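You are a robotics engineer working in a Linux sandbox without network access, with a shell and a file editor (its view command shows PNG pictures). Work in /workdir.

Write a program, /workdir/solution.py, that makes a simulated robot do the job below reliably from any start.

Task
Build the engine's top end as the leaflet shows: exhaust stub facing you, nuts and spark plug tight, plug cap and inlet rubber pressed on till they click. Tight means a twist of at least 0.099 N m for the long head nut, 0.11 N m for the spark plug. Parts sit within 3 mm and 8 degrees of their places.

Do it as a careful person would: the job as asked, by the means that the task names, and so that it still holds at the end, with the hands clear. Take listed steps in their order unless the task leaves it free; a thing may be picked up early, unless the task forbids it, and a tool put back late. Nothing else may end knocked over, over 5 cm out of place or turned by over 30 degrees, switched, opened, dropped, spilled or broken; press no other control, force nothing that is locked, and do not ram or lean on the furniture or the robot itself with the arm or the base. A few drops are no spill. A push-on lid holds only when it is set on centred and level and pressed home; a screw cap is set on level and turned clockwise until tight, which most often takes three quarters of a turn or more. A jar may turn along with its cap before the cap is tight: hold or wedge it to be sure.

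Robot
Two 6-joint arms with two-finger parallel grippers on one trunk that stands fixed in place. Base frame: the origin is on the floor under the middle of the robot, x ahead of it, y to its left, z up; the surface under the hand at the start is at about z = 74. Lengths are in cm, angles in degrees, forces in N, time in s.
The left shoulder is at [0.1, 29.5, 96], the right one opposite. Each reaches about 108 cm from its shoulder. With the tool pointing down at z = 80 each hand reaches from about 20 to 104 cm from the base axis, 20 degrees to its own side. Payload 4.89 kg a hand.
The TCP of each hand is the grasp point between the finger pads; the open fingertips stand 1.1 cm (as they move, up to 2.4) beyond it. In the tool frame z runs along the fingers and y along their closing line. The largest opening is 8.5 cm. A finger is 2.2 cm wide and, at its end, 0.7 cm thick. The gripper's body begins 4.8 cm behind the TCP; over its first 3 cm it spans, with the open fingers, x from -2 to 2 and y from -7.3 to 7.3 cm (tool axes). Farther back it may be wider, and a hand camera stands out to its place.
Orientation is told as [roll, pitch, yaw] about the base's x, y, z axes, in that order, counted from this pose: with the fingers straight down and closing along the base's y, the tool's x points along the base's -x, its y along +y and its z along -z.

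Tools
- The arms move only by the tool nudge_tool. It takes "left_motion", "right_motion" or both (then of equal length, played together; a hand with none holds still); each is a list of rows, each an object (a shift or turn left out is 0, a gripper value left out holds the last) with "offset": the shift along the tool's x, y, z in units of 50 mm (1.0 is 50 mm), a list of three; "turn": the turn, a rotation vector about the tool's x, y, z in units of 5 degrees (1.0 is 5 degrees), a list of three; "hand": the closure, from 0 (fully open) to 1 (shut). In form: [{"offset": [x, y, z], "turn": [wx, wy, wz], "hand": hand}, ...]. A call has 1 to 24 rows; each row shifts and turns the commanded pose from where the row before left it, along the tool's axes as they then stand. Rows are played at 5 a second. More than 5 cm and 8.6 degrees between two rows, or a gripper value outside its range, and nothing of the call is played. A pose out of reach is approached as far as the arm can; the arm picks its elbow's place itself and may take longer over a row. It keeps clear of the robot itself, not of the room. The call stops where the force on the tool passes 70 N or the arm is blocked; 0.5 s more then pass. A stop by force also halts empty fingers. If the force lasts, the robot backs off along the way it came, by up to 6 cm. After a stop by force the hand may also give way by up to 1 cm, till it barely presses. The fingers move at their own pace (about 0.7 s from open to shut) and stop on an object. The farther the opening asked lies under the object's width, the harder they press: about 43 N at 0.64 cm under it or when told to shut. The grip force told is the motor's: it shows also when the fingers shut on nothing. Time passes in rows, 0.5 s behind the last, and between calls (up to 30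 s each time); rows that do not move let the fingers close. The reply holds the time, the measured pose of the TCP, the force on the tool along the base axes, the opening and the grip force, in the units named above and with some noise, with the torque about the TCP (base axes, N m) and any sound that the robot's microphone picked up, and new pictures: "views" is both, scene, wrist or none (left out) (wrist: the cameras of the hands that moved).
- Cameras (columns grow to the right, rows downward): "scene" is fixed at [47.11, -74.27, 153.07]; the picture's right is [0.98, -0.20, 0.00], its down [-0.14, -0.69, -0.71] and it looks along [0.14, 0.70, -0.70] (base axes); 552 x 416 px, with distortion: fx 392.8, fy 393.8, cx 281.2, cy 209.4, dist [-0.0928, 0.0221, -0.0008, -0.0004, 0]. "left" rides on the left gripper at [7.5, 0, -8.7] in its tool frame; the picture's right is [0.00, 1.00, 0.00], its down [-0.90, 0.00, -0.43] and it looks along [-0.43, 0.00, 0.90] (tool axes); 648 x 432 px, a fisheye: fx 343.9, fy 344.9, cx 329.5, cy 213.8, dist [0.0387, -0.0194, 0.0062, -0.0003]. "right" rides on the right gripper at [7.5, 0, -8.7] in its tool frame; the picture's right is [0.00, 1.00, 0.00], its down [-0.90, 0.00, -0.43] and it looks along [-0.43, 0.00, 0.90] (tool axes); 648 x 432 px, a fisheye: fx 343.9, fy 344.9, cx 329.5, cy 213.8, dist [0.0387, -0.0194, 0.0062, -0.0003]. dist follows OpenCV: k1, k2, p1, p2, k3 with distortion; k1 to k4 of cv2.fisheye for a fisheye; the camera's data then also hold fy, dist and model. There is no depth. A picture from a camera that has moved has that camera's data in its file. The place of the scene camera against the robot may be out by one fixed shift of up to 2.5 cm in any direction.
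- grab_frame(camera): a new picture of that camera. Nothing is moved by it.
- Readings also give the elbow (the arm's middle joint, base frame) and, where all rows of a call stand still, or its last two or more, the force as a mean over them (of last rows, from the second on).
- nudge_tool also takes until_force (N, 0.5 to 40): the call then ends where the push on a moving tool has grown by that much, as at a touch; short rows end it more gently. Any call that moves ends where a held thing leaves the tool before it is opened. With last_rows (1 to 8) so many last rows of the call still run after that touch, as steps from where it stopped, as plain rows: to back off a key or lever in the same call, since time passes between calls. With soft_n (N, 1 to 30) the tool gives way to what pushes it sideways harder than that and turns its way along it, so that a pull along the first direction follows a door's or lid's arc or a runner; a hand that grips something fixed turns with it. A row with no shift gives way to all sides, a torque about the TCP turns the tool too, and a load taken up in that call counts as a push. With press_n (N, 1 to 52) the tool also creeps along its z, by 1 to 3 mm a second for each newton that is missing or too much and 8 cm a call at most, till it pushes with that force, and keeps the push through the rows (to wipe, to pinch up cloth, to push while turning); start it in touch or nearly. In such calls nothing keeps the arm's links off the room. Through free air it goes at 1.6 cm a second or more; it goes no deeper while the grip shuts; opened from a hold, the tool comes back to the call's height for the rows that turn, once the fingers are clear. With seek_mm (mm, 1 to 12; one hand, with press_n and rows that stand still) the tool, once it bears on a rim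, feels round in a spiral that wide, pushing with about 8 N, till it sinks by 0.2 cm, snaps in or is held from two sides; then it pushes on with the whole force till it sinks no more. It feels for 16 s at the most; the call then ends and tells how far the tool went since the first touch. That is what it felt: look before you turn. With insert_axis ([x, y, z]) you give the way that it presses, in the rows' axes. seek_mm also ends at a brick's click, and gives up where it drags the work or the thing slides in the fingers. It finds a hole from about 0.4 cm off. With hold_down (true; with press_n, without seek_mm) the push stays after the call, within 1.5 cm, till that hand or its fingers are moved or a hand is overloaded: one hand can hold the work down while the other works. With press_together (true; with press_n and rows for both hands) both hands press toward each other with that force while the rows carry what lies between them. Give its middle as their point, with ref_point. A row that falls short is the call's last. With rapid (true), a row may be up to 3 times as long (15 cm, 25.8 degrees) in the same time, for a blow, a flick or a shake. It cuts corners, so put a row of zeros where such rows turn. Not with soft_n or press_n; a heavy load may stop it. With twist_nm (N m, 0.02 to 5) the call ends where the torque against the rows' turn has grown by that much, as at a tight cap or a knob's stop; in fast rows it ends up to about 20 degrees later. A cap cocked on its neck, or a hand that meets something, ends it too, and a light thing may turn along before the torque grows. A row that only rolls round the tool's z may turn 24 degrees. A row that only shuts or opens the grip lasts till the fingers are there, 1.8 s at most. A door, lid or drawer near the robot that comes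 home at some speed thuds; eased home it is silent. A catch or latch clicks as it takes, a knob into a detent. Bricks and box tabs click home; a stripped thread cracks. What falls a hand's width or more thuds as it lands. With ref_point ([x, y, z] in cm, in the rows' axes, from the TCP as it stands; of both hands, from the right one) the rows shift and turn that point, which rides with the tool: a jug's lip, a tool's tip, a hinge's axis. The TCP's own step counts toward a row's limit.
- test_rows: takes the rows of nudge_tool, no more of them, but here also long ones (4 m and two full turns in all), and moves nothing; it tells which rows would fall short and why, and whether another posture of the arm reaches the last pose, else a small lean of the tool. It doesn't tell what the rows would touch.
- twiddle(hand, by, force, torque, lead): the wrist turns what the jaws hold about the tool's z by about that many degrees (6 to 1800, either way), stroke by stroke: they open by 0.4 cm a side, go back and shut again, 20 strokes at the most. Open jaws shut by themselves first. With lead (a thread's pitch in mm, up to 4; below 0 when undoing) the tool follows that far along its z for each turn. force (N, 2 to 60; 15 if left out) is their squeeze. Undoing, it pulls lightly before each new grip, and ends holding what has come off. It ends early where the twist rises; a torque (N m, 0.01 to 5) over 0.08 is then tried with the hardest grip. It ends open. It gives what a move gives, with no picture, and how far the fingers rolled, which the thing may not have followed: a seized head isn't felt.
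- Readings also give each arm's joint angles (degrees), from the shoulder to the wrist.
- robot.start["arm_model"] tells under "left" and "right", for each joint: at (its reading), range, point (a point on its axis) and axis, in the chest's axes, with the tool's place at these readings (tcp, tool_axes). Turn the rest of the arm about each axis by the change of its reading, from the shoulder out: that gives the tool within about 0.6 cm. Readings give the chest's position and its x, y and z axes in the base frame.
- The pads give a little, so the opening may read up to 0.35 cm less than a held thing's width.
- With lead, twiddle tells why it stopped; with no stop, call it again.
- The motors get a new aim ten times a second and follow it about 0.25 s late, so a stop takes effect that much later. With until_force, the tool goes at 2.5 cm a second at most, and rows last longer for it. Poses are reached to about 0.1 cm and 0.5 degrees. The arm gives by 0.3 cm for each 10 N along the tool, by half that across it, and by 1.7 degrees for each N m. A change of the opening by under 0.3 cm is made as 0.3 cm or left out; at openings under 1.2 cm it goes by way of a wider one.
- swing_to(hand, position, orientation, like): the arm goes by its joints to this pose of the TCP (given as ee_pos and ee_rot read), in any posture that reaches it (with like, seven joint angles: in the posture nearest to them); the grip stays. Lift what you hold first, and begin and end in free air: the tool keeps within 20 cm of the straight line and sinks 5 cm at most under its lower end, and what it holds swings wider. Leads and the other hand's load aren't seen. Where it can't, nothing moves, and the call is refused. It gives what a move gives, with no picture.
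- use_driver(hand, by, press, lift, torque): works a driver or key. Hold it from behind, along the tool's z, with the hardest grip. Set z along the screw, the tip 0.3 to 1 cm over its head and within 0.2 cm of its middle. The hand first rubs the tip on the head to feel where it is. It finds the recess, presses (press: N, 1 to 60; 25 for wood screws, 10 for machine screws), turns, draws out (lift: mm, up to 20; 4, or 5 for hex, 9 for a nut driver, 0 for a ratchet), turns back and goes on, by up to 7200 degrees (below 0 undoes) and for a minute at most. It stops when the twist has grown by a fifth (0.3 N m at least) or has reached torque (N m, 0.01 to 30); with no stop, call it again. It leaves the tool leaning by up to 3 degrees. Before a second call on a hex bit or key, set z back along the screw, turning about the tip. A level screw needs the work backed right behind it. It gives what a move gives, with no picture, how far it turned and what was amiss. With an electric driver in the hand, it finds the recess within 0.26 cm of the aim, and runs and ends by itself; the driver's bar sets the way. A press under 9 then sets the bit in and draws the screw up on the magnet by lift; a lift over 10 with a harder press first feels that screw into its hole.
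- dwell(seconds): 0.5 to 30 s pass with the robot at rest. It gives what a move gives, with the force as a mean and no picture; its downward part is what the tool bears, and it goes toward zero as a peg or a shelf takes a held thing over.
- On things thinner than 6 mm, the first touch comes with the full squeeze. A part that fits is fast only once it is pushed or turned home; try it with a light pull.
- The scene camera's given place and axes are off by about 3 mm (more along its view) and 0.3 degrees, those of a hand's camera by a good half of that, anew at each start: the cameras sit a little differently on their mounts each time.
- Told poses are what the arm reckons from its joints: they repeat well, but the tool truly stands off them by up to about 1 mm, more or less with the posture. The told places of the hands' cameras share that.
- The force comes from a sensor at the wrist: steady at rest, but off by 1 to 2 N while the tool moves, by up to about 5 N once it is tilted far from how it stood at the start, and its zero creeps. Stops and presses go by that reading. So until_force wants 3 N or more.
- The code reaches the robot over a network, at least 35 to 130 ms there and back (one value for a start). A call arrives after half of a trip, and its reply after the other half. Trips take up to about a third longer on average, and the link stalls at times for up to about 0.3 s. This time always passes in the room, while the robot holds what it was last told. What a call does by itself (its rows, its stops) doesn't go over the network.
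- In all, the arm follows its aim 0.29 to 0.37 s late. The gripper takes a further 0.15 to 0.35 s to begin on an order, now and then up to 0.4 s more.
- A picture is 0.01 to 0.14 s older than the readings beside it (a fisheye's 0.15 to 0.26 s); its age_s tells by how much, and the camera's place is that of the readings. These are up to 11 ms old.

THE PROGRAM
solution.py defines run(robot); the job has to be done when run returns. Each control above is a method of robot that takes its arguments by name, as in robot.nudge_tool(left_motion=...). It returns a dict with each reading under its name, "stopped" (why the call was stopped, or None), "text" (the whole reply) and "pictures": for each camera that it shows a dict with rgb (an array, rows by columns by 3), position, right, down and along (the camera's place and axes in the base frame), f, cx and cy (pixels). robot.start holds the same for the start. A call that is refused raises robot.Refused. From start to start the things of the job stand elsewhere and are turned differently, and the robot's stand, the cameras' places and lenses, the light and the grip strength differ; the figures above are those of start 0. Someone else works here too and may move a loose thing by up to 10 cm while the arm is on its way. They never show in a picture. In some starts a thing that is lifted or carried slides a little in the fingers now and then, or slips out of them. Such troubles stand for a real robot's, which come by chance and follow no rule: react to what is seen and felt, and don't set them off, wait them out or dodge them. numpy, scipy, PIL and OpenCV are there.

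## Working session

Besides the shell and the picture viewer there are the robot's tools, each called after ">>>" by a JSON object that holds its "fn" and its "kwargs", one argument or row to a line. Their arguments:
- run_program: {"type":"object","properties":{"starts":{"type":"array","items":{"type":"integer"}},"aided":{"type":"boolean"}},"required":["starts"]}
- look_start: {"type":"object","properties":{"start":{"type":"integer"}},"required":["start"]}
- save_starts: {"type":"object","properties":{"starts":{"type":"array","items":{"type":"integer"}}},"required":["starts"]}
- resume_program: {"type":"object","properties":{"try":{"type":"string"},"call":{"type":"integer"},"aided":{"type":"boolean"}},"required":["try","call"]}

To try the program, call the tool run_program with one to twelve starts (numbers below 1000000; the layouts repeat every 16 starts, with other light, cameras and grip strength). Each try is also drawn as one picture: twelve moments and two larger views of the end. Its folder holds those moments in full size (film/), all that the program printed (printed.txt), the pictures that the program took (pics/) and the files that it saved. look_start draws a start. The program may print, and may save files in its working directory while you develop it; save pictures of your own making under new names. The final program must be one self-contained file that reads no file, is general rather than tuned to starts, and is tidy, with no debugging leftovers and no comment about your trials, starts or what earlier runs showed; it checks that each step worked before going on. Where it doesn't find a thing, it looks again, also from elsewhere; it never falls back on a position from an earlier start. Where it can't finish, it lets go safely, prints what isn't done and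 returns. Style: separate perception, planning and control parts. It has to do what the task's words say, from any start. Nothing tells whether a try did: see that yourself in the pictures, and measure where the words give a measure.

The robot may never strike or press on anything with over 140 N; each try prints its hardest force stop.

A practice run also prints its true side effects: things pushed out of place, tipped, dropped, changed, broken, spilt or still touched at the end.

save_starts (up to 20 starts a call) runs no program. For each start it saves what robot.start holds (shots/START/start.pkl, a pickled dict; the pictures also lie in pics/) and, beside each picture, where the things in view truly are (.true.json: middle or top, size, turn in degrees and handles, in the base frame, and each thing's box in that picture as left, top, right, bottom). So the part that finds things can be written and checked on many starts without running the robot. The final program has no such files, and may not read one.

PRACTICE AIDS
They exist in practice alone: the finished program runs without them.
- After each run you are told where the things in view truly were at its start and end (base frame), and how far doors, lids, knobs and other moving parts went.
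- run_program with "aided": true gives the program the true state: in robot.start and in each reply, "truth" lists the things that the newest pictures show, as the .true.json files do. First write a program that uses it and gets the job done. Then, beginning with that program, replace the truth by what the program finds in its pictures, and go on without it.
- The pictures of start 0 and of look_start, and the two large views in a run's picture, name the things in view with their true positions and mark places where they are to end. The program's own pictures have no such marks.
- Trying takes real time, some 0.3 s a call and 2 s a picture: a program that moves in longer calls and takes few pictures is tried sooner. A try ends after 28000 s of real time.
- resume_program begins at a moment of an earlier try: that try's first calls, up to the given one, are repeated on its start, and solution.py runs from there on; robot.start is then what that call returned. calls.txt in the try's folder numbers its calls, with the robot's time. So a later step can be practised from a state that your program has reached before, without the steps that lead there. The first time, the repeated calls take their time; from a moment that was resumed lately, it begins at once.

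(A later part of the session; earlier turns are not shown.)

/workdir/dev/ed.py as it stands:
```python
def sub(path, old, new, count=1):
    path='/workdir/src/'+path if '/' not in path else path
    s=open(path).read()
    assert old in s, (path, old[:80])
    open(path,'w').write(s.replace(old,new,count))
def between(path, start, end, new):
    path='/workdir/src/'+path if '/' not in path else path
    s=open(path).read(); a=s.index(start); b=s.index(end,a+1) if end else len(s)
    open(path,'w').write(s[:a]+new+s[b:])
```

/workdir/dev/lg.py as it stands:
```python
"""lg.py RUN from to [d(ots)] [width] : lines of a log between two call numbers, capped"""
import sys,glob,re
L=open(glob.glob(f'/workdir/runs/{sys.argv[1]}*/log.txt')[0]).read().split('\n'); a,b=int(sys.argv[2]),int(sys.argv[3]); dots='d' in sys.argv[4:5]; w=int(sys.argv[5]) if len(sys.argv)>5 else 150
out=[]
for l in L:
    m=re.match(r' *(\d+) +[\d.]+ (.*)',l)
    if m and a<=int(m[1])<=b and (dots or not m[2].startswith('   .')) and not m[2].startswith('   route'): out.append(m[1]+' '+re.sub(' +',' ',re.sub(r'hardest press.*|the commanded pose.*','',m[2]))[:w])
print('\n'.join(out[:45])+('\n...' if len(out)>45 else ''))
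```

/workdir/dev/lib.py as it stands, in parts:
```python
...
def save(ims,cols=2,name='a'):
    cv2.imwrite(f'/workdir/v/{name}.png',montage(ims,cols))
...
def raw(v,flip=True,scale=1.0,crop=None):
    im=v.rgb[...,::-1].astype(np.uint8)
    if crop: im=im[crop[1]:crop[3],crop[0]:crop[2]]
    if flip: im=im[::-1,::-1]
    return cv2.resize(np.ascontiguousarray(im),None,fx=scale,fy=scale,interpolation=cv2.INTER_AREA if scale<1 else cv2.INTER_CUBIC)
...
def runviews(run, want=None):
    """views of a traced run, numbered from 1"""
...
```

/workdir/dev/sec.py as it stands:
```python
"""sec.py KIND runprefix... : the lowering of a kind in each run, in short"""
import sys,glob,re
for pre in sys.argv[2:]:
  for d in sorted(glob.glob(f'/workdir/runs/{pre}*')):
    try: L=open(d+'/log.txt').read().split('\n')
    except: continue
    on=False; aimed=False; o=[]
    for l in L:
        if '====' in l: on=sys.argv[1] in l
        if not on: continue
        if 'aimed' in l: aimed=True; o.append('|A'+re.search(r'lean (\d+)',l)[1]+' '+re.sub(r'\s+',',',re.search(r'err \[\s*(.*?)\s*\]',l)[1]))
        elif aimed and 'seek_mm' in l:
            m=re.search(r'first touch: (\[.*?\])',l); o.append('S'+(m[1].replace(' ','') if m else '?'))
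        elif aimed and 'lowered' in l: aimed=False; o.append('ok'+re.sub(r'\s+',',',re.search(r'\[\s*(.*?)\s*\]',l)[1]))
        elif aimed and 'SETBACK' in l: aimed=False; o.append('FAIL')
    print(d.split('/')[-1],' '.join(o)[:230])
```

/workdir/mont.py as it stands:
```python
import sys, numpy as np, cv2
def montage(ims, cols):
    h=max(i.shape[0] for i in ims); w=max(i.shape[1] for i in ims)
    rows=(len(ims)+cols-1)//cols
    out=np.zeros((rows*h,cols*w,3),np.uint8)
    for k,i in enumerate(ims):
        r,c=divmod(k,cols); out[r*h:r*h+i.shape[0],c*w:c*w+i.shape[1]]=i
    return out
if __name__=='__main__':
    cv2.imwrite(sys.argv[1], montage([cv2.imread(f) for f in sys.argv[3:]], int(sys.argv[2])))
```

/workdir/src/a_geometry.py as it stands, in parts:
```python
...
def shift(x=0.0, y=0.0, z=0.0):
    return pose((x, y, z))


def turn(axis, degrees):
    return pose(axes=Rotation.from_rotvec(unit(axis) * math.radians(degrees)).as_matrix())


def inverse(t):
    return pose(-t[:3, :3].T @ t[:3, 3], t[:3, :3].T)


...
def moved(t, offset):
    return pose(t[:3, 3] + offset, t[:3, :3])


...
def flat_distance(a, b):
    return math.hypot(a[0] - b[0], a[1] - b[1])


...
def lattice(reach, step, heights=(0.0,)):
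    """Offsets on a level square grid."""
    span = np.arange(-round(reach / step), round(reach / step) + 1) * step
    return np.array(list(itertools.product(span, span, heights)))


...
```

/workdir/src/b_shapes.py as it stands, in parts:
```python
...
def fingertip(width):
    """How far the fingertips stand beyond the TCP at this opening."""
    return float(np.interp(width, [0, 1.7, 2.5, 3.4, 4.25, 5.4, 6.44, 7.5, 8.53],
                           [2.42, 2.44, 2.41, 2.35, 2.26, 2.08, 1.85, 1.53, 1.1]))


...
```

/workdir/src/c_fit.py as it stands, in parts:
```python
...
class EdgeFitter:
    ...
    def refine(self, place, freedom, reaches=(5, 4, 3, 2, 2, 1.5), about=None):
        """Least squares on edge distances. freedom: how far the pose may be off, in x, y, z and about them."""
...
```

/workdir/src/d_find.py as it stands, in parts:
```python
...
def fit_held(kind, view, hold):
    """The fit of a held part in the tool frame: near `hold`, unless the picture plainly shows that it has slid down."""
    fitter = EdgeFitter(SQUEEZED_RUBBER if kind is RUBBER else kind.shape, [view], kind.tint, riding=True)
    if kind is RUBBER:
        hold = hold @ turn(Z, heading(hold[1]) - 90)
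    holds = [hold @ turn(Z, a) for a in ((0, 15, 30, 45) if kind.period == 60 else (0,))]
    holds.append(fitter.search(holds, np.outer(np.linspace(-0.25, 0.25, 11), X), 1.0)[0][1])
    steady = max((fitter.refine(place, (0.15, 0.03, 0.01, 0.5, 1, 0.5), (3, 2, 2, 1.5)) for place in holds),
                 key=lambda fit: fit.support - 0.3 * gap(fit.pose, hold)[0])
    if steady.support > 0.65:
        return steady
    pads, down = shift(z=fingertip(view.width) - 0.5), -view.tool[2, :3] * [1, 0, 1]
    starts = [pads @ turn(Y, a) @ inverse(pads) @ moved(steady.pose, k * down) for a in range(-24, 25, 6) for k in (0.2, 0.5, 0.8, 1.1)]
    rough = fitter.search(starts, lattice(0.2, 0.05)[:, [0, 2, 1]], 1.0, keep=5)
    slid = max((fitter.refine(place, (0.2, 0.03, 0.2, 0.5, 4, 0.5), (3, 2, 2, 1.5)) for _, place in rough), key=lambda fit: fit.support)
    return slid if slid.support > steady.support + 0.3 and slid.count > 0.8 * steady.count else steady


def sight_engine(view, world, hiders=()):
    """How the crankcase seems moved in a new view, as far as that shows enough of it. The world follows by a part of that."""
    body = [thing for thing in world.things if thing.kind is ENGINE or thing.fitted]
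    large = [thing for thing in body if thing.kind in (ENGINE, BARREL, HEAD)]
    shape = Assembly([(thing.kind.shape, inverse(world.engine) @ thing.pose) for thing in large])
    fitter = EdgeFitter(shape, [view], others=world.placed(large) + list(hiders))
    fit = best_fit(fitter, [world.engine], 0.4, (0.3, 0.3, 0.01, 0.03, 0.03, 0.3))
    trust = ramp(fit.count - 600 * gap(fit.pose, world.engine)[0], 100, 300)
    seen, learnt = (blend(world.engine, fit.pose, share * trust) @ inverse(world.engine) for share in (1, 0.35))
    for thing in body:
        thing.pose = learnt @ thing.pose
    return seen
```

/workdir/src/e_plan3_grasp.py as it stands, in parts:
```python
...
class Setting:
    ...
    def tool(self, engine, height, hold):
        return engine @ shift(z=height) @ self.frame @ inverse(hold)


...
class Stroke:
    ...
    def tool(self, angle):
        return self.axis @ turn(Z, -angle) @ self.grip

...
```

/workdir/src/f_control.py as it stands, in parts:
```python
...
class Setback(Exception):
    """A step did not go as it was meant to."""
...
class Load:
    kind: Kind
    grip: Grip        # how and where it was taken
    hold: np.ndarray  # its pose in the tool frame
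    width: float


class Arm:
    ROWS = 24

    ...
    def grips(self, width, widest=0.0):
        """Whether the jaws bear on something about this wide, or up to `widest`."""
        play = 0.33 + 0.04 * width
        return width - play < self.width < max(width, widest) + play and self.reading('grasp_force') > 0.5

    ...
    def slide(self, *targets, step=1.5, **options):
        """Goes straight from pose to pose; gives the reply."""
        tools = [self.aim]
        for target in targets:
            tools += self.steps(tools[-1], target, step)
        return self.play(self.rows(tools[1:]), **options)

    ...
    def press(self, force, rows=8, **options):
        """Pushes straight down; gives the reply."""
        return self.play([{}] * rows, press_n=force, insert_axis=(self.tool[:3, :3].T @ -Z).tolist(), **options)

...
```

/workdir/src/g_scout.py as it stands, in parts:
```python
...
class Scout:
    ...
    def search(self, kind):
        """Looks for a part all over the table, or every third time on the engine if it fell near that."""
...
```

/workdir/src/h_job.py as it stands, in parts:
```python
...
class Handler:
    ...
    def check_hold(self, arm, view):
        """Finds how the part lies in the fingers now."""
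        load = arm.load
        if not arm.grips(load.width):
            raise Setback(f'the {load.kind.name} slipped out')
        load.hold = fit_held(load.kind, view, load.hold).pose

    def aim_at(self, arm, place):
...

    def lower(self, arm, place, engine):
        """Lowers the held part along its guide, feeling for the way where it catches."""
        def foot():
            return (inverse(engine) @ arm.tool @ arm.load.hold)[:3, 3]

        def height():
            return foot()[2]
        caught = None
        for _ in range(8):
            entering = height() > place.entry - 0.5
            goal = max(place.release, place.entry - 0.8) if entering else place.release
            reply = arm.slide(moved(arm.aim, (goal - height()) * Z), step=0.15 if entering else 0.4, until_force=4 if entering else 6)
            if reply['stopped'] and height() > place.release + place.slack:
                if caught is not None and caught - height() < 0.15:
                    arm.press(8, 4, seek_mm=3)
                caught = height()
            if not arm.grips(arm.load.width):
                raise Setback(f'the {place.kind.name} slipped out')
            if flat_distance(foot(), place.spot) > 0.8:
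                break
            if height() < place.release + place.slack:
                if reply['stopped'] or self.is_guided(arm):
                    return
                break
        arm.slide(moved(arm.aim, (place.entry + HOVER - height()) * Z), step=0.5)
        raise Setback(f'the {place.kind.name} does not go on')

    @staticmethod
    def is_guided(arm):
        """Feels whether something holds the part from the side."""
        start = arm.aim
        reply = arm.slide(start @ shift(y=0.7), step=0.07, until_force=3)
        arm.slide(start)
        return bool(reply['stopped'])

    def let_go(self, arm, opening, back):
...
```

>>> {"fn": "resume_program", "kwargs": {
  "try": "034_start44",
  "call": 215,
  "aided": true
}}

```text
start 44: the program ran to its end; ended at 522 s after 50 calls; force stops 0; side effects: barrel is still touched; picture: runs/036_start44/film.png
truly, at the start (base frame, cm): green base gasket middle [85.8, 21.6, 75.8], turned -85.0 degrees; copper head gasket middle [84.7, 35.5, 75.8], turned -85.0 degrees; cylinder barrel middle [58.2, 3.5, 77.4], turned -97.0 degrees; cylinder head middle [66.9, 21.5, 75.3], turned 45.0 degrees; dowel sleeve middle [66.7, -32.3, 75.7], turned -155.0 degrees; dowel sleeve middle [88.2, -28.0, 74.8], turned 137.0 degrees; head washer middle [68.4, -16.8, 75.8], turned -108.0 degrees; head washer middle [66.7, -22.0, 75.8], turned -108.0 degrees; head washer middle [65.0, -27.2, 75.8], turned -108.0 degrees; head washer middle [63.3, -32.5, 75.8], turned -108.0 degrees; long head nut middle [60.5, -6.1, 74.6], turned 160.0 degrees; long head nut middle [72.0, -44.3, 74.6], turned 159.0 degrees; long head nut middle [72.7, -22.3, 75.5], turned 73.0 degrees; long head nut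 middle [76.7, -29.1, 75.5], turned 112.0 degrees; spark plug middle [88.8, -1.5, 75.0], turned -107.0 degrees; red plug cap middle [85.3, -30.6, 75.0], turned 53.0 degrees
truly, at the end (base frame, cm): green base gasket middle [74.6, 3.1, 88.7], turned -90.0 degrees; copper head gasket middle [84.7, 35.5, 75.8], turned -85.0 degrees; cylinder barrel middle [73.3, 3.1, 92.3], turned -90.0 degrees; cylinder head middle [66.9, 21.5, 75.3], turned 45.0 degrees; dowel sleeve middle [71.6, 5.9, 88.1], turned -46.0 degrees; dowel sleeve middle [77.4, 0.1, 88.1], turned -150.0 degrees; head washer middle [68.4, -16.8, 75.8], turned -108.0 degrees; head washer middle [66.7, -22.0, 75.8], turned -108.0 degrees; head washer middle [65.0, -27.2, 75.8], turned -108.0 degrees; head washer middle [63.3, -32.5, 75.8], turned -108.0 degrees; long head nut middle [60.5, -6.1, 74.6], turned 160.0 degrees; long head nut middle [72.0, -44.3, 74.6], turned 159.0 degrees; long head nut middle [72.7, -22.3, 75.5], turned 69.0 degrees; long head nut middle [76.7, -29.1, 75.5], turned 107.0 degrees; spark plug middle [88.8, -1.5, 75.0], turned -107.0 degrees; red plug cap middle [85.3, -30.6, 75.0], turned 53.0 degrees
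[71.11  2.98 96.71] [0.4, -0.4, -90.3]
(-0.11 -0.07 +0.02 F+1+3 y-89.9) (-0.15 -0.13 +0.00 F+1+3 y-89.6) (-0.18 -0.08 -0.05 F+4+3 y-89.8) (-0.17 -0.02 +0.06 F+4+1 y-90.2) (-0.16 +0.14 +0.04 F+4+1 y-90.4)
(-0.15 -0.06 +0.02 F+4+0 y-90.0) (-0.10 -0.06 +0.01 F+2+2 y-89.9) (-0.15 -0.07 +0.02 F+4-1 y-89.9) (-0.13 +0.06 +0.01 F+2+0 y-89.9) (-0.12 +0.10 +0.05 F+2-2 y-90.2)
(-0.09 +0.00 -0.05 F+0+0 y-90.2) (-0.04 -0.05 +0.02 F+0+1 y-90.0) (-0.04 -0.07 +0.01 F-1+1 y-90.0) (+0.01 +0.05 +0.04 F-0-0 y-90.0) (+0.03 +0.11 +0.07 F+0-3 y-90.1)
(+0.02 -0.01 +0.04 F-3+0 y-89.9) (+0.06 -0.07 +0.09 F-4+1 y-89.7) (+0.09 -0.06 +0.15 F-3+0 y-89.6) (+0.09 +0.04 +0.14 F-4+1 y-90.1) (+0.07 +0.13 +0.09 F-4-1 y-90.4)
(+0.09 -0.06 +0.18 F-1+0 y-89.7) (+0.12 -0.06 +0.20 F-3+1 y-89.6) (+0.17 -0.04 +0.23 F-3+1 y-89.7) (+0.14 -0.01 -0.08 F-3-1 y-89.8) (+0.13 +0.10 -0.07 F-1-0 y-90.1)
```

```bash
cd /workdir && python3 dev/sec.py "== head (" 034 | cut -c1-260; python3 dev/lg.py 034_start33 318 331 d 150; python3 dev/lg.py 034_start45 283 305 d 150
```

```text
034_start32 |A1 -0.01,0.,0.09 ok0.,0.08,21.02
034_start33 |A10 -0.13,0.04,-0.95 S[0.11,0.0,-0.09] S[-0.2,0.02,-0.02] S[0.19,-0.16,-0.02] S[-0.2,0.09,-0.02] S[0.19,-0.01,-0.02] S[-0.21,-0.01,-0.02] S[0.2,0.13,-0.03] FAIL |A10 0.02,-0.,0.04 ok0.,-0.03,20.97
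034_start34 |A0 -0.01,0.01,-0.07 ok0.01,0.,20.84
034_start35 |A1 0.,-0.03,0.02 ok-0.06,-0.,20.98
034_start36 |A0 -0.03,0.,0.02 ok-0.02,0.01,20.94
034_start37 
034_start38 |A2 0.04,-0.01,0.01 ok0.02,0.05,21.01
034_start40 |A1 -0.04,0.01,-0.02 ok0.01,-0.03,20.99
034_start41 |A1 -0.05,-0.03,0.16 S[0.12,0.01,-2.68] S[-0.09,0.02,-0.62] ok-0.03,0.07,20.8
034_start43 |A2 0.03,0.05,0.02 ok0.01,0.06,20.96
034_start44 |A1 0.01,0.01,-0.03 ok0.02,0.03,20.99
034_start45 |A20 -0.01,0.02,0.23 S[0.07,-0.26,-0.27] S[0.05,0.34,-0.16] S[-0.3,0.01,-0.13] S[-0.29,-0.04,-0.1] S[-0.3,-0.05,-0.05] S[-0.31,-0.08,-0.01] FAIL |A19 -0.03,-0.02,-0.05 ok-0.05,-0.09,21.01
318 held v57 s0.81 n498 d[-0.04 -0. 0. ] a0.6
321 held v58 s0.22 n496 d[-0.02 0. -0. ] a0.4
321 engine v58 d[0.01 0.03] at [79.5 3. ]
325 aimed lean 10 err [-0.13 0.04 -0.95]
326  . l 6 {'until_force': 6} [79.17 3.06 99.58] w 2.81 g 42.4 F [-0.4 -0.3 -1.5] Tz -0.02 stopped in row 6 (left hand): TOUCH
327  . l 2 {'until_force': 6} [79.18 3.06 99.58] w 2.81 g 42.0 F [-0.4 0. -1.5] Tz -0.03 stopped in row 2 (left hand): TOUCH
328  . l 4 {'press_n': 8, 'seek_mm': 3} [79.31 3.06 99.48] w 2.81 g 41.9 F [-1.8 0.1 -0.3] Tz 0.03 the left tool went since the first touch: [0.11, 0.0, -
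329  . l 2 {'until_force': 6} [79.31 3.07 99.48] w 2.81 g 41.8 F [-1. -0.4 -1.4] Tz 0.01 stopped in row 2 (left hand): TOUCH
330  . l 4 {'press_n': 8, 'seek_mm': 3} [79.09 3.08 99.46] w 2.81 g 42.1 F [ 0. -0.3 -1. ] Tz -0.01 the left tool went since the first touch: [-0.2, 0.02,
331  . l 2 {'until_force': 6} [79.09 3.08 99.46] w 2.81 g 42.0 F [-1. -0.2 -2.1] Tz 0.0 stopped in row 2 (left hand): TOUCH
283 detect head v[45, 46]: [72.07 30.37 75.33] c0.55 s0.83 z1.00
283 plan left cost 0.28 lean 20 open 4.2 direct True
283 -- pick [72.07 30.37 75.33] z1.00
284  . l 12 [72.58 30.63 83.93] w 4.25 g 0.1 F [-0.1 -0.2 0.6] Tz -0.02 
286 again v47 s0.93/0.83 d[-0.07 -0.05 -0. ]
288  . l 7 {'until_force': 5} [72.53 30.52 78.17] w 4.25 g 0.1 F [-0.3 0.1 1. ] Tz 0.04 
289  . l 2 [72.53 30.52 78.12] w 2.8 g 43.4 F [-0.2 -0.2 1.2] Tz 0.07 
293 held v48 s0.86 n450 d[-0.02 0.01 0. ] a0.1
297 held v49 s0.17 n453 d[ 0.04 -0. 0. ] a0.2
297 engine v49 d[-0. 0.] at [84.49 3.03]
301 aimed lean 20 err [-0.01 0.02 0.23]
302  . l 9 {'until_force': 4} [ 83.89 3.02 102.26] w 2.75 g 43.8 F [0.9 0.2 0.4] Tz 0.03 stopped in row 4 (left hand): TOUCH
303  . l 9 {'until_force': 4} [ 83.89 3.03 102.27] w 2.75 g 43.8 F [ 0.4 0.2 -1.5] Tz 0.01 stopped in row 4 (left hand): TOUCH
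304  . l 4 {'press_n': 8, 'seek_mm': 3} [ 83.95 2.8 101.99] w 2.55 g 44.3 F [1.1 2.1 5. ] Tz -0.06 the left tool went since the first touch: [0.07, -0.26,
305  . l 8 {'until_force': 4} [ 83.96 2.77 101.98] w 2.6 g 43.5 F [ 0.8 0.3 -2. ] Tz -0.03 stopped in row 4 (left hand): TOUCH
```

```bash
cd /workdir && python3 - <<'E'
import glob,re,collections
S=collections.defaultdict(list)
for d in sorted(glob.glob('runs/034*')+glob.glob('runs/029*')+glob.glob('runs/021*')):
    try: L=open(d+'/log.txt').read().split('\n')
    except: continue
    kind=None; first=None
    for l in L:
        if '====' in l: kind=re.search(r'==== ([a-z ]+)',l)[1].strip()
        if '-- pick' in l or 'plan ' in l: first=None
        m=re.search(r'held v(\d+) s([\d.]+) n(\d+) d(\[.*\]) a([\d.]+)',l)
        if m:
            s=float(m[2])
            if first is not None: S[kind].append((round(s/max(first,.01),2),s,d[5:8]+d[14:],m[1]))
            else: first=s
for k,v in S.items():
    v.sort(); print(k,len(v),'med',v[len(v)//2][0],v[:7])
E
cat dev/show.py
```

```text
inlet rubber 33 med 1.04 [(0.51, 0.28, '02950', '19'), (0.76, 0.52, '02145', '16'), (0.78, 0.53, '02145', '15'), (0.91, 0.64, '02139', '15'), (0.92, 0.69, '03444', '15'), (0.95, 0.74, '02949', '17'), (0.96, 0.53, '02136', '18')]
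dowel 61 med 0.92 [(0.65, 0.55, '02138', '36'), (0.7, 0.62, '03435', '27'), (0.74, 0.67, '03444', '21'), (0.75, 0.55, '02946', '31'), (0.75, 0.69, '03437', '34'), (0.76, 0.6, '03438', '32'), (0.76, 0.65, '02147', '22')]
green gasket 28 med 1.0 [(0.9, 0.74, '02138', '43'), (0.92, 0.77, '03436', '87'), (0.93, 0.76, '03438', '38'), (0.93, 0.82, '02147', '40'), (0.93, 0.83, '02139', '35'), (0.94, 0.74, '02952', '48'), (0.94, 0.76, '03432', '38')]
barrel 31 med 0.99 [(0.89, 0.59, '03433', '44'), (0.9, 0.72, '03444', '43'), (0.91, 0.68, '03441', '38'), (0.91, 0.72, '03435', '38'), (0.92, 0.65, '03436', '98'), (0.92, 0.72, '03440', '45'), (0.93, 0.68, '03441', '49')]
copper gasket 26 med 0.96 [(0.51, 0.36, '03441', '60'), (0.71, 0.68, '03440', '56'), (0.83, 0.65, '02948', '61'), (0.87, 0.67, '02138', '55'), (0.87, 0.72, '03445', '44'), (0.88, 0.69, '03436', '108'), (0.89, 0.7, '03438', '48')]
head 35 med 1.03 [(0.2, 0.17, '03445', '49'), (0.24, 0.21, '02943', '125'), (0.27, 0.22, '03433', '58'), (0.28, 0.25, '03441', '65'), (0.98, 0.88, '02943', '130'), (0.98, 0.88, '02943', '131'), (1.0, 0.88, '02142', '54')]
washer 105 med 0.9 [(0.58, 0.4, '02138', '71'), (0.6, 0.49, '03435', '53'), (0.65, 0.56, '03440', '66'), (0.68, 0.51, '02140', '78'), (0.68, 0.6, '03432', '68'), (0.71, 0.58, '02147', '64'), (0.73, 0.48, '02138', '76')]
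head nut 106 med 1.06 [(0.54, 0.45, '03443', '78'), (0.71, 0.61, '03436', '162'), (0.71, 0.64, '02138', '125'), (0.72, 0.62, '03436', '161'), (0.84, 0.74, '02140', '101'), (0.84, 0.74, '02140', '99'), (0.85, 0.75, '02140', '100')]
spark plug 32 med 0.89 [(0.54, 0.37, '02135', '113'), (0.56, 0.35, '02138', '132'), (0.57, 0.39, '02135', '114'), (0.65, 0.45, '02135', '112'), (0.7, 0.42, '02135', '119'), (0.7, 0.44, '03441', '132'), (0.71, 0.45, '03441', '134')]
plug cap 22 med 1.08 [(0.78, 0.66, '03443', '125'), (0.92, 0.48, '03434', '220'), (0.93, 0.84, '02134', '185'), (0.95, 0.71, '02943', '272'), (0.96, 0.65, '03444', '108'), (0.98, 0.84, '02142', '126'), (1.0, 0.87, '02132', '122')]
exec(open('/workdir/dev/lib.py').read())
ns=list(map(int,sys.argv[2].split(','))); V=runviews(sys.argv[1],set(ns)); sc=float(sys.argv[3]) if len(sys.argv)>3 else 0.75
crop=tuple(map(int,sys.argv[4].split(','))) if len(sys.argv)>4 else None
ims=[]
for n in ns:
    im=raw(V[n],scale=sc,crop=crop); cv2.putText(im,str(n),(4,16),0,0.55,(0,0,255),2); ims.append(im)
save(ims,min(len(ims),max(1,1500//ims[0].shape[1])))
```

```bash
cd /workdir && cat > dev/t_hh.py <<'E'
exec(open('/workdir/dev/lib.py').read())
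ims=[]
for run,ns in (('034_start45',(48,49)),('034_start33',(57,58)),('034_start41',(64,65))):
    V=runviews(run,set(ns))
    for n in ns: ims.append(raw(V[n],scale=0.6))
save(ims,2)
E
OMP_NUM_THREADS=1 python3 dev/t_hh.py; sed -n 60,100p dev/lib.py
```

```text
    im=cv2.remap(v.rgb,uv,None,cv2.INTER_CUBIC)[...,::-1]; im=np.ascontiguousarray(((np.clip(im,0,255)/255)**gamma*255).astype(np.uint8))
    if grid:
        for a in np.arange(-int(half),half,grid):
            for b in np.arange(-int(half),half,grid):
                cv2.circle(im,(int(round((half-b)/res)),int(round((half-a)/res))),2 if (a==0 or b==0) else 1,(0,0,255),-1)
    return im
def fitdims(make,q,views,place,freedom,steps=6,fixed=(),reach=(3,3,2,2,1.5,1.5),**kw):
    q=dict(q); names=[k for k in q if k not in fixed]
    for it in range(steps):
        sh=make(**q); f=EdgeFitter(sh,views,**kw); r=f.refine(place,freedom,reaches=(reach[it],)*2); place=r.pose
        from scipy.spatial import cKDTree
        alts=[]
        for k in names:
            s2=make(**{**q,k:q[k]+1e-4})
            if len(s2.points)!=len(sh.points): s2=make(**{**q,k:q[k]-1e-4}); alts.append((sh.points-s2.points)/1e-4)
            else: alts.append((s2.points-sh.points)/1e-4)
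        tree=cKDTree(sh.points); A=[];D=[];W=[]
        fr=np.maximum(freedom,1e-4)*np.r_[1,1,1,np.radians([1,1,1])]
        for v in views:
            p,n,t=f.edges(v,place)
            if not len(p): continue
            idx=tree.query(p)[1]; w=apply(place,p); uv=v.project(w); d,st=f.match(v,uv,n,t,reach[it])
            S=np.stack([np.sum((v.project(w+1e-3*e)-uv)*n,1)*1e3 for e in (X,Y,Z)],1)
            A.append(np.c_[np.stack([np.sum(S*(a[idx]@place[:3,:3].T),1) for a in alts],1),S,np.cross(w-place[:3,3],S)]);D.append(d);W.append(st**2/(st**2+36))
        A=np.vstack(A);D=np.concatenate(D);W=np.concatenate(W);x=np.zeros(A.shape[1]);pr=np.diag(np.r_[np.full(len(names),4.0),fr**-2.0])
        for _ in range(5):
            w=W/(1+((D-A@x)/(0.4*reach[it]))**2)**2; H=(A.T*w)@A+pr; x=np.linalg.solve(H,(A.T*w)@D)
        for k,dx in zip(names,x): q[k]+=dx
        x=x[len(names):]; place=pose(place[:3,3]+x[:3],Rotation.from_rotvec(x[3:]).as_matrix()@place[:3,:3])
    sd=np.sqrt(np.diag(np.linalg.inv(H)))
    print(' '.join(f'{k}={q[k]:.3f}({s:.2f})' for k,s in zip(names,sd)),'| at',place[:3,3],'yaw %.2f'%heading(place[:3,0]),'z',place[:3,2],'support %.2f'%r.support)
    return q,place,EdgeFitter(make(**q),views,**kw)
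def loadshots(run):
    P=pickle.load(open(f'/workdir/runs/{run}/shots.pkl','rb'))
    return {n:View(p,p['camera'],p['tool'],p['width']) for n,p in P.items()}
def raw(v,flip=True,scale=1.0,crop=None):
    im=v.rgb[...,::-1].astype(np.uint8)
    if crop: im=im[crop[1]:crop[3],crop[0]:crop[2]]
    if flip: im=im[::-1,::-1]
    return cv2.resize(np.ascontiguousarray(im),None,fx=scale,fy=scale,interpolation=cv2.INTER_AREA if scale<1 else cv2.INTER_CUBIC)
import json
```

View /workdir/v/a.png

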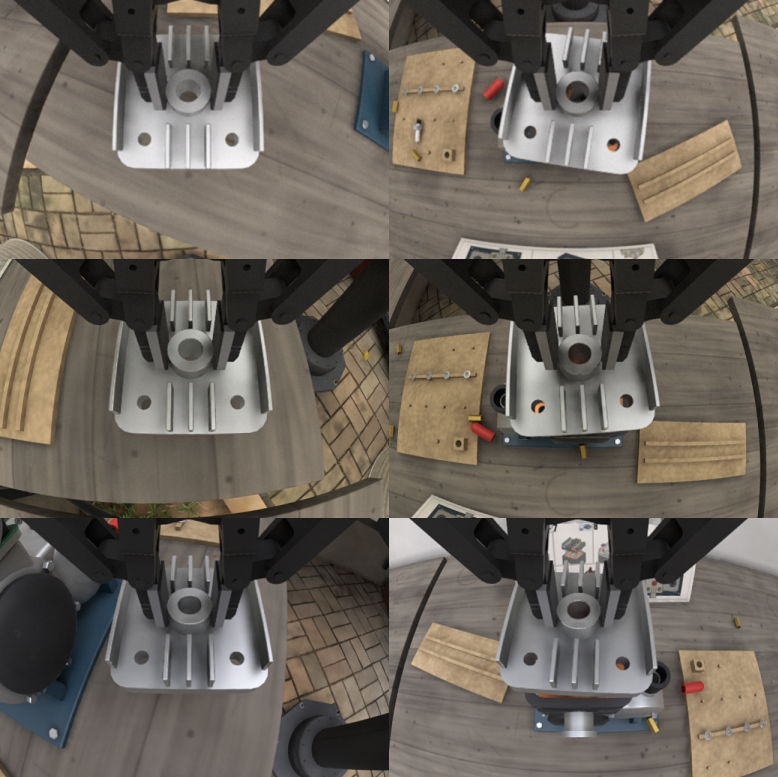

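```bash
cd /workdir && cat src/c_fit.py | sed -n 75,184p; cat dev/ed.py; grep -n "def runviews" -A22 dev/lib.py
```

```text
    support: float
    count: int
    spread: np.ndarray = None


class EdgeFitter:
    """Finds the pose of a shape from its edges in some views.

    `tint` weighs red, green and blue into the channel in which the shape's tones hold.
    `others` are (shape, pose) pairs that may hide it. With `riding`, poses count from each view's tool.
    """

    def __init__(self, shape, views, tint=(0.33, 0.34, 0.33), others=(), creases=True, riding=False, hand=True):
        self.shape, self.views, self.others = shape, views, others
        self.tint, self.creases, self.riding, self.hand = np.array(tint, np.float32), creases, riding, hand

    def edges(self, view, place):
        """The visible edge points (in the shape's frame), their normals in the picture and their tones."""
        place = view.tool @ place if self.riding else place
        points, tangents, outward, tones = self.shape.edges_seen_from(apply(inverse(place), view.eye), self.creases)
        world = apply(place, points)
        uv = view.project(world)
        along = view.project(apply(place, points + 0.02 * tangents)) - uv
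        out = view.project(apply(place, points + 0.02 * outward)) - uv
        normals = unit(along[:, ::-1] * [1, -1])
        normals *= np.where(np.sum(normals * out, 1) < 0, -1, 1)[:, None]
        scale = 0.02 * view.focal[0] / np.linalg.norm(world - view.eye, axis=1)
        keep = view.inside(uv) & (np.linalg.norm(along, axis=1) > 0.2 * scale)
        if self.hand:
            keep &= ~view.behind_hand(world)
        keep[keep] = ~hidden_by(self.others, world[keep], view.eye)
        return points[keep], normals[keep], tones[keep]

    def strength(self, change, tones):
        """How much a colour change per pixel (outward) looks like an edge of these tones."""
        signed = np.maximum(-tones * (change @ self.tint), 0)
        return np.where(tones == 0, np.sqrt(np.mean(change ** 2, -1)), signed)

    def search(self, starts, offsets, blur=1.5, keep=1):
        """The best-looking poses among `starts` each moved by each of `offsets`, as (score, pose)."""
        found = []
        for place in starts:
            total, count = np.zeros(len(offsets)), 0
            for view in self.views:
                points, normals, tones = self.edges(view, place)
                if not len(points):
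                    continue
                thin = max(1, len(points) // 150)
                points, normals, tones = points[::thin], normals[::thin], tones[::thin]
                if blur not in view.cache:
                    view.cache[blur] = cv2.GaussianBlur(view.rgb, (0, 0), blur)
                trial = apply(place, points) + offsets[:, None]
                uv = view.project(apply(view.tool, trial) if self.riding else trial)
                change = sample(view.cache[blur], uv + blur * normals) - sample(view.cache[blur], uv - blur * normals)
                strength = self.strength(change, tones)
                total += np.sum(strength / (strength + 25), 1)
                count += len(points)
            best = int(np.argmax(total))
            found.append((total[best] / (count + 10), moved(place, offsets[best])))
        return sorted(found, key=lambda f: -f[0])[:keep]

    def match(self, view, uv, normals, tones, reach):
        """Distance to the likeliest edge along each normal, and that edge's strength."""
        steps = np.arange(-reach - 1.5, reach + 1.6, 0.5)
        line = uv[:, None] + steps[:, None] * normals[:, None]
        beside = normals[:, None, ::-1] * [1, -1]
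        profile = sum(sample(view.smooth, line + k * beside) for k in (-1, 0, 1)) / 3
        strength = self.strength(profile[:, 2:] - profile[:, :-2], tones[:, None])
        steps = steps[2:-2]
        before, middle, after = strength[:, :-2], strength[:, 1:-1], strength[:, 2:]
        merit = np.where((middle >= before) & (middle > after), middle / (middle + 12), 0) * np.exp(-0.7 * (steps / reach) ** 2)
        best = np.argmax(merit, 1)
        pick = np.arange(len(uv)), best
        bend = np.minimum(before[pick] - 2 * middle[pick] + after[pick], -1e-6)
        distance = steps[best] + 0.25 * np.clip((before[pick] - after[pick]) / bend, -1, 1)
        return distance, np.where(merit[pick] > 0, middle[pick], 0)

    def refine(self, place, freedom, reaches=(5, 4, 3, 2, 2, 1.5), about=None):
        """Least squares on edge distances. freedom: how far the pose may be off, in x, y, z and about them."""
        freedom = np.maximum(np.asarray(freedom, float), 1e-4) * np.r_[1, 1, 1, np.radians([1, 1, 1])]
        prior, total = np.diag(freedom ** -2.0), np.zeros(6)
        support, count, information = 0.0, 0, prior
        for reach in reaches:
            pivot = place[:3, 3] if about is None else about
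            slopes, distances, strengths = [np.zeros((0, 6))], [np.zeros(0)], [np.zeros(0)]
            for view in self.views:
                points, normals, tones = self.edges(view, place)
                if not len(points):
                    continue
                frame = view.tool if self.riding else np.eye(4)
                points = apply(place, points)
                uv = view.project(apply(frame, points))
                distance, strength = self.match(view, uv, normals, tones, reach)
                slope = np.stack([np.sum((view.project(apply(frame, points + 1e-3 * e)) - uv) * normals, 1) * 1e3
                                  for e in (X, Y, Z)], 1)
                slopes.append(np.c_[slope, np.cross(points - pivot, slope)])
                distances.append(distance)
                strengths.append(strength)
            slope, distance, strength = np.vstack(slopes), np.concatenate(distances), np.concatenate(strengths)
            step = np.zeros(6)
            for _ in range(4):
                weight = strength ** 2 / (strength ** 2 + 36) / (1 + ((distance - slope @ step) / (0.3 * reach)) ** 2) ** 2
                information = prior + (slope.T * weight) @ slope
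                step = np.linalg.solve(information, (slope.T * weight) @ distance - prior @ total)
            total += step
            spin = pose(axes=Rotation.from_rotvec(step[3:]).as_matrix())
            place = pose(pivot + step[:3]) @ spin @ pose(-pivot) @ place
            count = len(distance)
            support = float(np.sum((np.abs(distance - slope @ step) < 1.0) & (strength > 3)) / (count + 5))
        return Fit(place, support, count, np.sqrt(np.diag(np.linalg.inv(information))))
def sub(path, old, new, count=1):
    path='/workdir/src/'+path if '/' not in path else path
    s=open(path).read()
    assert old in s, (path, old[:80])
    open(path,'w').write(s.replace(old,new,count))
def between(path, start, end, new):
    path='/workdir/src/'+path if '/' not in path else path
    s=open(path).read(); a=s.index(start); b=s.index(end,a+1) if end else len(s)
    open(path,'w').write(s[:a]+new+s[b:])
119:def runviews(run, want=None):
120-    """views of a traced run, numbered from 1"""
121-    out={}; n=0
122-    with open(glob.glob(f'/workdir/runs/{run}*')[0]+'/views.pkl','rb') as f:
123-        while True:
124-            try: d=pickle.load(f)
125-            except (EOFError,pickle.UnpicklingError): break
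126-            n+=1
127-            if want is not None and n not in want:
128-                if n>max(want): break
129-                continue
130-            v=View(dict(d,rgb=cv2.imdecode(d['jpg'],1)),d['camera'],d['tool'],d['width']); v.n=n; v.side=d['side']
131-            v.world=World(74.0); v.world.things=[Thing(KINDS[k],p,fitted=f_) for k,p,f_ in d.get('world',[])]
132-            v.load=(KINDS[d['load'][0]],d['load'][1]) if 'load' in d else None
133-            out[n]=v
134-    return out
135-def rays(self, uv):
136-    xy = (np.asarray(uv, float) - self.centre) / self.focal
137-    bent = np.maximum(np.linalg.norm(xy, axis=-1, keepdims=True), 1e-9)
138-    theta, k = bent, self.distortion
139-    for _ in range(5):
140-        t = theta * theta
141-        theta = bent / (1 + t * (k[0] + t * (k[1] + t * (k[2] + t * k[3]))))
```

```bash
cd /workdir && python3 - <<'E'
exec(open('dev/ed.py').read())
between('d_find.py','    pads, down = shift(z=fingertip','def sight_engine','''    pads, down = shift(z=fingertip(view.width) - 0.5), -view.tool[2, :3] * [1, 0, 1]
    starts = [pads @ turn(Y, tip) @ inverse(pads) @ moved(steady.pose, sag * down) @ turn(Z, spin) for tip in range(-24, 25, 4)
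              for sag in (0, 0.25, 0.5, 0.8, 1.1) for spin in (range(-15, 16, 3) if kind is HEAD else [0])]
    rough = fitter.search(starts, lattice(0.2, 0.05)[:, [0, 2, 1]], 1.0, keep=5)
    slid = max((fitter.refine(place, (0.2, 0.03, 0.2, 1, 4, 1), (3, 2, 2, 1.5)) for _, place in rough), key=lambda fit: fit.support)
    return slid if slid.support > steady.support + 0.3 and slid.count > 0.8 * steady.count else steady


''')
sub('d_find.py','plainly shows that it has slid down','plainly shows that it has slid')
E
cat > dev/t_hh.py <<'E'
exec(open('/workdir/dev/lib.py').read())
import time
for run,ns in (('034_start45',(49,)),('034_start33',(58,)),('034_start41',(65,60)),('029_start43',(125,)),('029_start50',(19,)),('034_start43',(78,)),('021_start35',(113,)),('021_start38',(71,132))):
    V=runviews(run,set(ns))
    for n in ns:
        v=V[n]; k,h=v.load; t=time.time(); f=fit_held(k,v,h); d=inverse(h)@f.pose
        print(run,n,k.name,'s%.2f'%f.support,f.count,d[:3,3],Rotation.from_matrix(d[:3,:3]).as_rotvec(degrees=True),'%.1fs'%(time.time()-t))
E
OMP_NUM_THREADS=1 python3 dev/t_hh.py
```

```text
034_start45 49 head s0.91 426 [ 0.054 -0.039 -0.507] [-0.396  0.154 -8.368] 5.9s
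034_start33 58 head s0.87 510 [-0.048 -0.015 -0.692] [-0.226  0.186  3.62 ] 5.2s
034_start41 65 head s0.91 535 [ 0.029  0.004 -0.469] [ 0.35  -0.13  -2.476] 7.6s
034_start41 60 copper gasket s0.36 193 [0.02  0.072 0.001] [ 1.115 -0.264 -0.234] 0.3s
029_start43 125 head s0.89 534 [-0.026  0.003 -0.667] [ 0.037  0.179 -5.627] 3.9s
029_start50 19 inlet rubber s0.28 260 [-0.005 -0.01   0.009] [0.125 0.32  0.012] 0.3s
034_start43 78 head nut s0.45 149 [-0.009  0.005 -0.015] [ 0.054 -0.588 -0.013] 0.2s
021_start35 113 spark plug s0.37 99 [-0.006 -0.002 -0.01 ] [ 0.089  0.05  29.99 ] 0.6s
021_start38 71 washer s0.55 72 [ 0.005 -0.165 -0.034] [-0.103  0.001 -0.   ] 0.2s
021_start38 132 spark plug s0.35 74 [-0.011 -0.001 -0.027] [ 0.037  0.281 -0.001] 0.4s
```

```bash
cd /workdir && python3 - <<'E'
exec(open('dev/ed.py').read())
between('h_job.py','    def lower(self','    @staticmethod','''    def lower(self, arm, place, engine):
        """Lowers the held part along its guide, feeling for the way where it catches."""
        def foot():
            return (inverse(engine) @ arm.tool @ arm.load.hold)[:3, 3]

        def height():
            return foot()[2]
        caught, down, wiggles = np.inf, place.release + place.slack, itertools.cycle((0, 0.7, -1.4, 2.1, -2.8, 1.4))
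        for _ in range(12):
            entering = height() > place.entry - 0.5
            goal = max(place.release, place.entry - 0.8) if entering else place.release
            reply = arm.slide(moved(arm.aim, (goal - height()) * Z), step=0.15 if entering else 0.4, until_force=4 if entering else 6)
            if reply['stopped'] and height() > down:
                stuck, caught = caught - height() < 0.15, height()
                if stuck:
                    part = arm.aim @ arm.load.hold
                    arm.press(8, 4, seek_mm=3)
                    if height() > max(caught - 0.7, down):
                        arm.slide(moved(part @ turn(Z, next(wiggles)) @ inverse(arm.load.hold), 0.4 * Z))
            if not arm.grips(arm.load.width):
                raise Setback(f'the {place.kind.name} slipped out')
            if flat_distance(foot(), place.spot) > 0.8:
                break
            if height() < down:
                if reply['stopped'] or self.is_guided(arm):
                    return
                break
        arm.slide(moved(arm.aim, (place.entry + HOVER - height()) * Z), step=0.5)
        raise Setback(f'the {place.kind.name} does not go on')

''')
sub('h_job.py','''        load.hold = fit_held(load.kind, view, load.hold).pose
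''','''        fit = fit_held(load.kind, view, load.hold)
        if fit.support < 0.35 * load.support:
            raise Setback(f'the {load.kind.name} has turned in the fingers')
        load.hold, load.support = fit.pose, fit.support
''')
sub('f_control.py','''    width: float


class Arm''','''    width: float
    support: float = 0.0  # the share of its edges that were last seen in that pose


class Arm''')
sub('f_control.py','''    grip: Grip        # how and where it was taken
    hold: np.ndarray  # its pose''','''    grip: Grip            # how and where it was taken
    hold: np.ndarray      # its pose''')
E
grep -n "seat_dowel" -A16 runs/034_start37/log.txt | cut -d- -f2- | sed 's/  */ /g; s/hardest.*//' | cut -c1-170 | sed -n 18,75p
```

```text
 127 280.9 detect dowel v[25, 26]: [ 62.69 -29.24 74.8 ] c0.54 s0.91 z1.00
 127 280.9 plan right cost 1.27 lean 24 open 2.5 direct True
 127 280.9 -- pick [ 62.69 -29.24 74.8 ] z1.00
 128 286.3 . r 11 [ 62.82 -28.48 82.73] w 2.56 g 0.1 F [-0.5 -0.5 0.3] Tz 0.02 
 130 287.4 again v27 s0.77/0.91 d[ 0.03 -0.01 -0. ]
 132 291.0 . r 7 {'until_force': 5} [ 62.86 -28.52 76.96] w 2.56 g 0.1 F [-0.4 -0.3 0.5] Tz 0.02 
 133 292.5 . r 2 [ 62.86 -28.52 76.96] w 0.0 g 26.9 F [-0.4 -0.2 -0.1] Tz 0.02 
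 135 295.1 . r 2 [ 62.86 -28.52 76.96] w 2.6 g 0.0 F [-0.6 -0.3 -0.2] Tz 0.05 
 136 296.8 SETBACK the fingers missed the dowel
 136 296.8 plan right cost 1.27 lean 24 open 2.5 direct True
 137 303.5 . r 12 [ 63.09 -25.22 83.04] w 8.53 g 0.2 F [-0.1 -1.1 0.3] Tz 0.02 
 140 308.7 . r 15 [ 64.78 -28.33 83.72] w 8.53 g 0.0 F [-1. 1.8 -1.2] Tz 0.06 
-
- seat_dowel
 170 369.0 . r 16 [88.48 -4.02 95.39] w 2.52 g 0.1 F [-0.6 3.8 -1.1] Tz 0.05 
 172 370.0 engine v35 d[-0.01 0.01] at [84.5 2.94]
 175 374.8 . r 7 {'until_force': 5} [87.63 -0.87 90.8 ] w 2.52 g 0.1 F [-0.3 4.2 -1.1] Tz 0.09 
 176 376.6 . r 2 [87.64 -0.87 90.81] w 1.2 g 33.7 F [ 0.2 4.8 -0.8] Tz 0.09 
 177 383.1 . r 4 {'press_n': 14, 'seek_mm': 2} [87.67 -0.84 90.67] w 1.2 g 34.3 F [-1.6 4.3 0.4] Tz 0.05 the right tool went since the first touch: [0.03, 0.04, -0.13] | 
 178 384.6 . r 2 [87.67 -0.84 90.67] w 2.6 g 0.1 F [-0.7 4.3 -0.8] Tz 0.04 
 182 390.1 . r 2 [87.64 -0.88 92.07] w 0.76 g 20.8 F [-0.8 4.6 -1. ] Tz 0.06 
 183 392.4 . r 8 {'press_n': 30} [87.63 -0.91 92.05] w 0.76 g 20.2 F [-2. 6.1 30.8] Tz 0.08 
 184 394.8 . r 8 {'press_n': 40} [87.81 -1.49 90.61] w 1.04 g 20.4 F [-3.7 -6.9 36.1] Tz 0.15 
 185 397.1 . r 8 {'press_n': 52} [87.87 -1.65 90.33] w 1.16 g 33.7 F [-2.8 -9.5 50.4] Tz 0.15 
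 190 403.7 . r 2 [87.86 -1.72 90.6 ] w 2.56 g 0.1 F [-0.4 4. -1.6] Tz 0.07 
 191 405.7 SETBACK the dowel stands proud of its seat
- seat_dowel
 192 407.8 . r 4 [88.5 -4. 95.46] w 2.56 g 0.1 F [-0.4 4.3 -2. ] Tz 0.04 
 194 408.9 engine v36 d[0. 0.02] at [84.5 2.95]
 196 412.6 . r 7 {'until_force': 5} [87.65 -0.91 90.75] w 2.56 g 0.0 F [-0.7 4.4 -1.1] Tz 0.06 
 197 414.3 . r 2 [87.68 -0.9 90.78] w 1.2 g 33.7 F [ 0.7 4.2 -0.9] Tz 0.05 
 198 431.6 . r 4 {'press_n': 14, 'seek_mm': 2} [87.83 -0.96 90.62] w 1.12 g 33.0 F [-8.5 0.4 6.2] Tz 0.11 the right tool went since the first touch: [0.13, -0.06, -0.12]
 200 434.5 . r 2 [87.84 -0.97 90.63] w 2.52 g 0.1 F [-0.8 4.7 -1.5] Tz 0.09 
 203 438.9 . r 2 [87.67 -0.89 92.13] w 0.76 g 20.6 F [-1. 4. -1.3] Tz 0.01 
 204 441.2 . r 8 {'press_n': 30} [87.66 -0.91 92.11] w 0.76 g 20.5 F [-2.6 5.2 29.5] Tz 0.04 
 205 444.7 . r 8 {'press_n': 40} [87.79 -1.3 90.76] w 1.08 g 23.3 F [-2.6 -5. 23.2] Tz 0.13 
 206 447.0 . r 8 {'press_n': 52} [87.73 -1.31 90.31] w 1.12 g 33.7 F [-5.2 -2.7 53. ] Tz 0.11 
 210 452.3 . r 2 [87.75 -1.27 90.35] w 2.52 g 0.0 F [-0.6 4.2 -1.6] Tz 0.06 
 211 454.2 SETBACK the dowel stands proud of its seat
- seat_dowel
 212 461.0 . r 24 [85.96 -5.11 98.3 ] w 1.93 g 0.1 F [ 0. 3.4 -1.2] Tz -0.03 
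 215 463.4 engine v37 d[0.01 0.04] at [84.5 2.96]
 219 468.4 . r 7 {'until_force': 5} [87.11 -0.9 92.59] w 1.93 g 0.1 F [ 0.7 3. -1.2] Tz -0.04 stopped in row 3 (right hand): TOUCH
 220 469.9 . r 6 {'until_force': 5} [87.24 -0.82 91.92] w 1.93 g 0.0 F [ 0.6 1.7 -2. ] Tz -0.03 stopped in row 4 (right hand): TOUCH
 221 471.6 SETBACK the fingers met something on their way down
- seat_dowel
 222 478.2 . r 21 [88.44 -3.96 95.45] w 2.52 g 0.0 F [-0.6 4.1 -1.7] Tz 0.04 
 224 479.3 engine v38 d[-0.01 -0.01] at [84.5 2.96]
 226 482.9 . r 7 {'until_force': 5} [87.64 -0.82 90.79] w 2.52 g 0.0 F [-0.2 4.6 -1.4] Tz 0.1 
 227 484.6 . r 2 [87.64 -0.82 90.8 ] w 1.12 g 34.1 F [ 0.1 4.2 -1.1] Tz 0.05 
 228 502.0 . r 4 {'press_n': 14, 'seek_mm': 2} [87.67 -0.95 90.72] w 1.12 g 33.8 F [-5.3 2.7 8.9] Tz 0.21 the right tool went since the first touch: [0.06, -0.11, -0.09]
 230 504.8 . r 2 [87.67 -0.95 90.72] w 2.52 g 0.0 F [-0.7 4.3 -1.7] Tz 0.03 
 233 509.4 . r 2 [87.67 -0.9 92.13] w 0.76 g 19.8 F [-0.2 4.1 -1.9] Tz 0.1 
 234 511.7 . r 8 {'press_n': 30} [87.66 -0.92 92.12] w 0.76 g 20.4 F [-1.5 5.5 29.9] Tz 0.12 
 235 514.8 . r 8 {'press_n': 40} [87.8 -1.41 90.69] w 1.12 g 22.7 F [-0.9 -5.3 22.8] Tz 0.14 
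 236 517.1 . r 8 {'press_n': 52} [87.75 -1.33 90.3 ] w 1.12 g 34.4 F [-4.5 -2.2 50.8] Tz 0.1 
 240 522.0 . r 2 [87.76 -1.29 90.34] w 2.52 g 0.1 F [-0.1 3.8 -2. ] Tz 0.08 
 241 523.9 SETBACK the dowel stands proud of its seat
```

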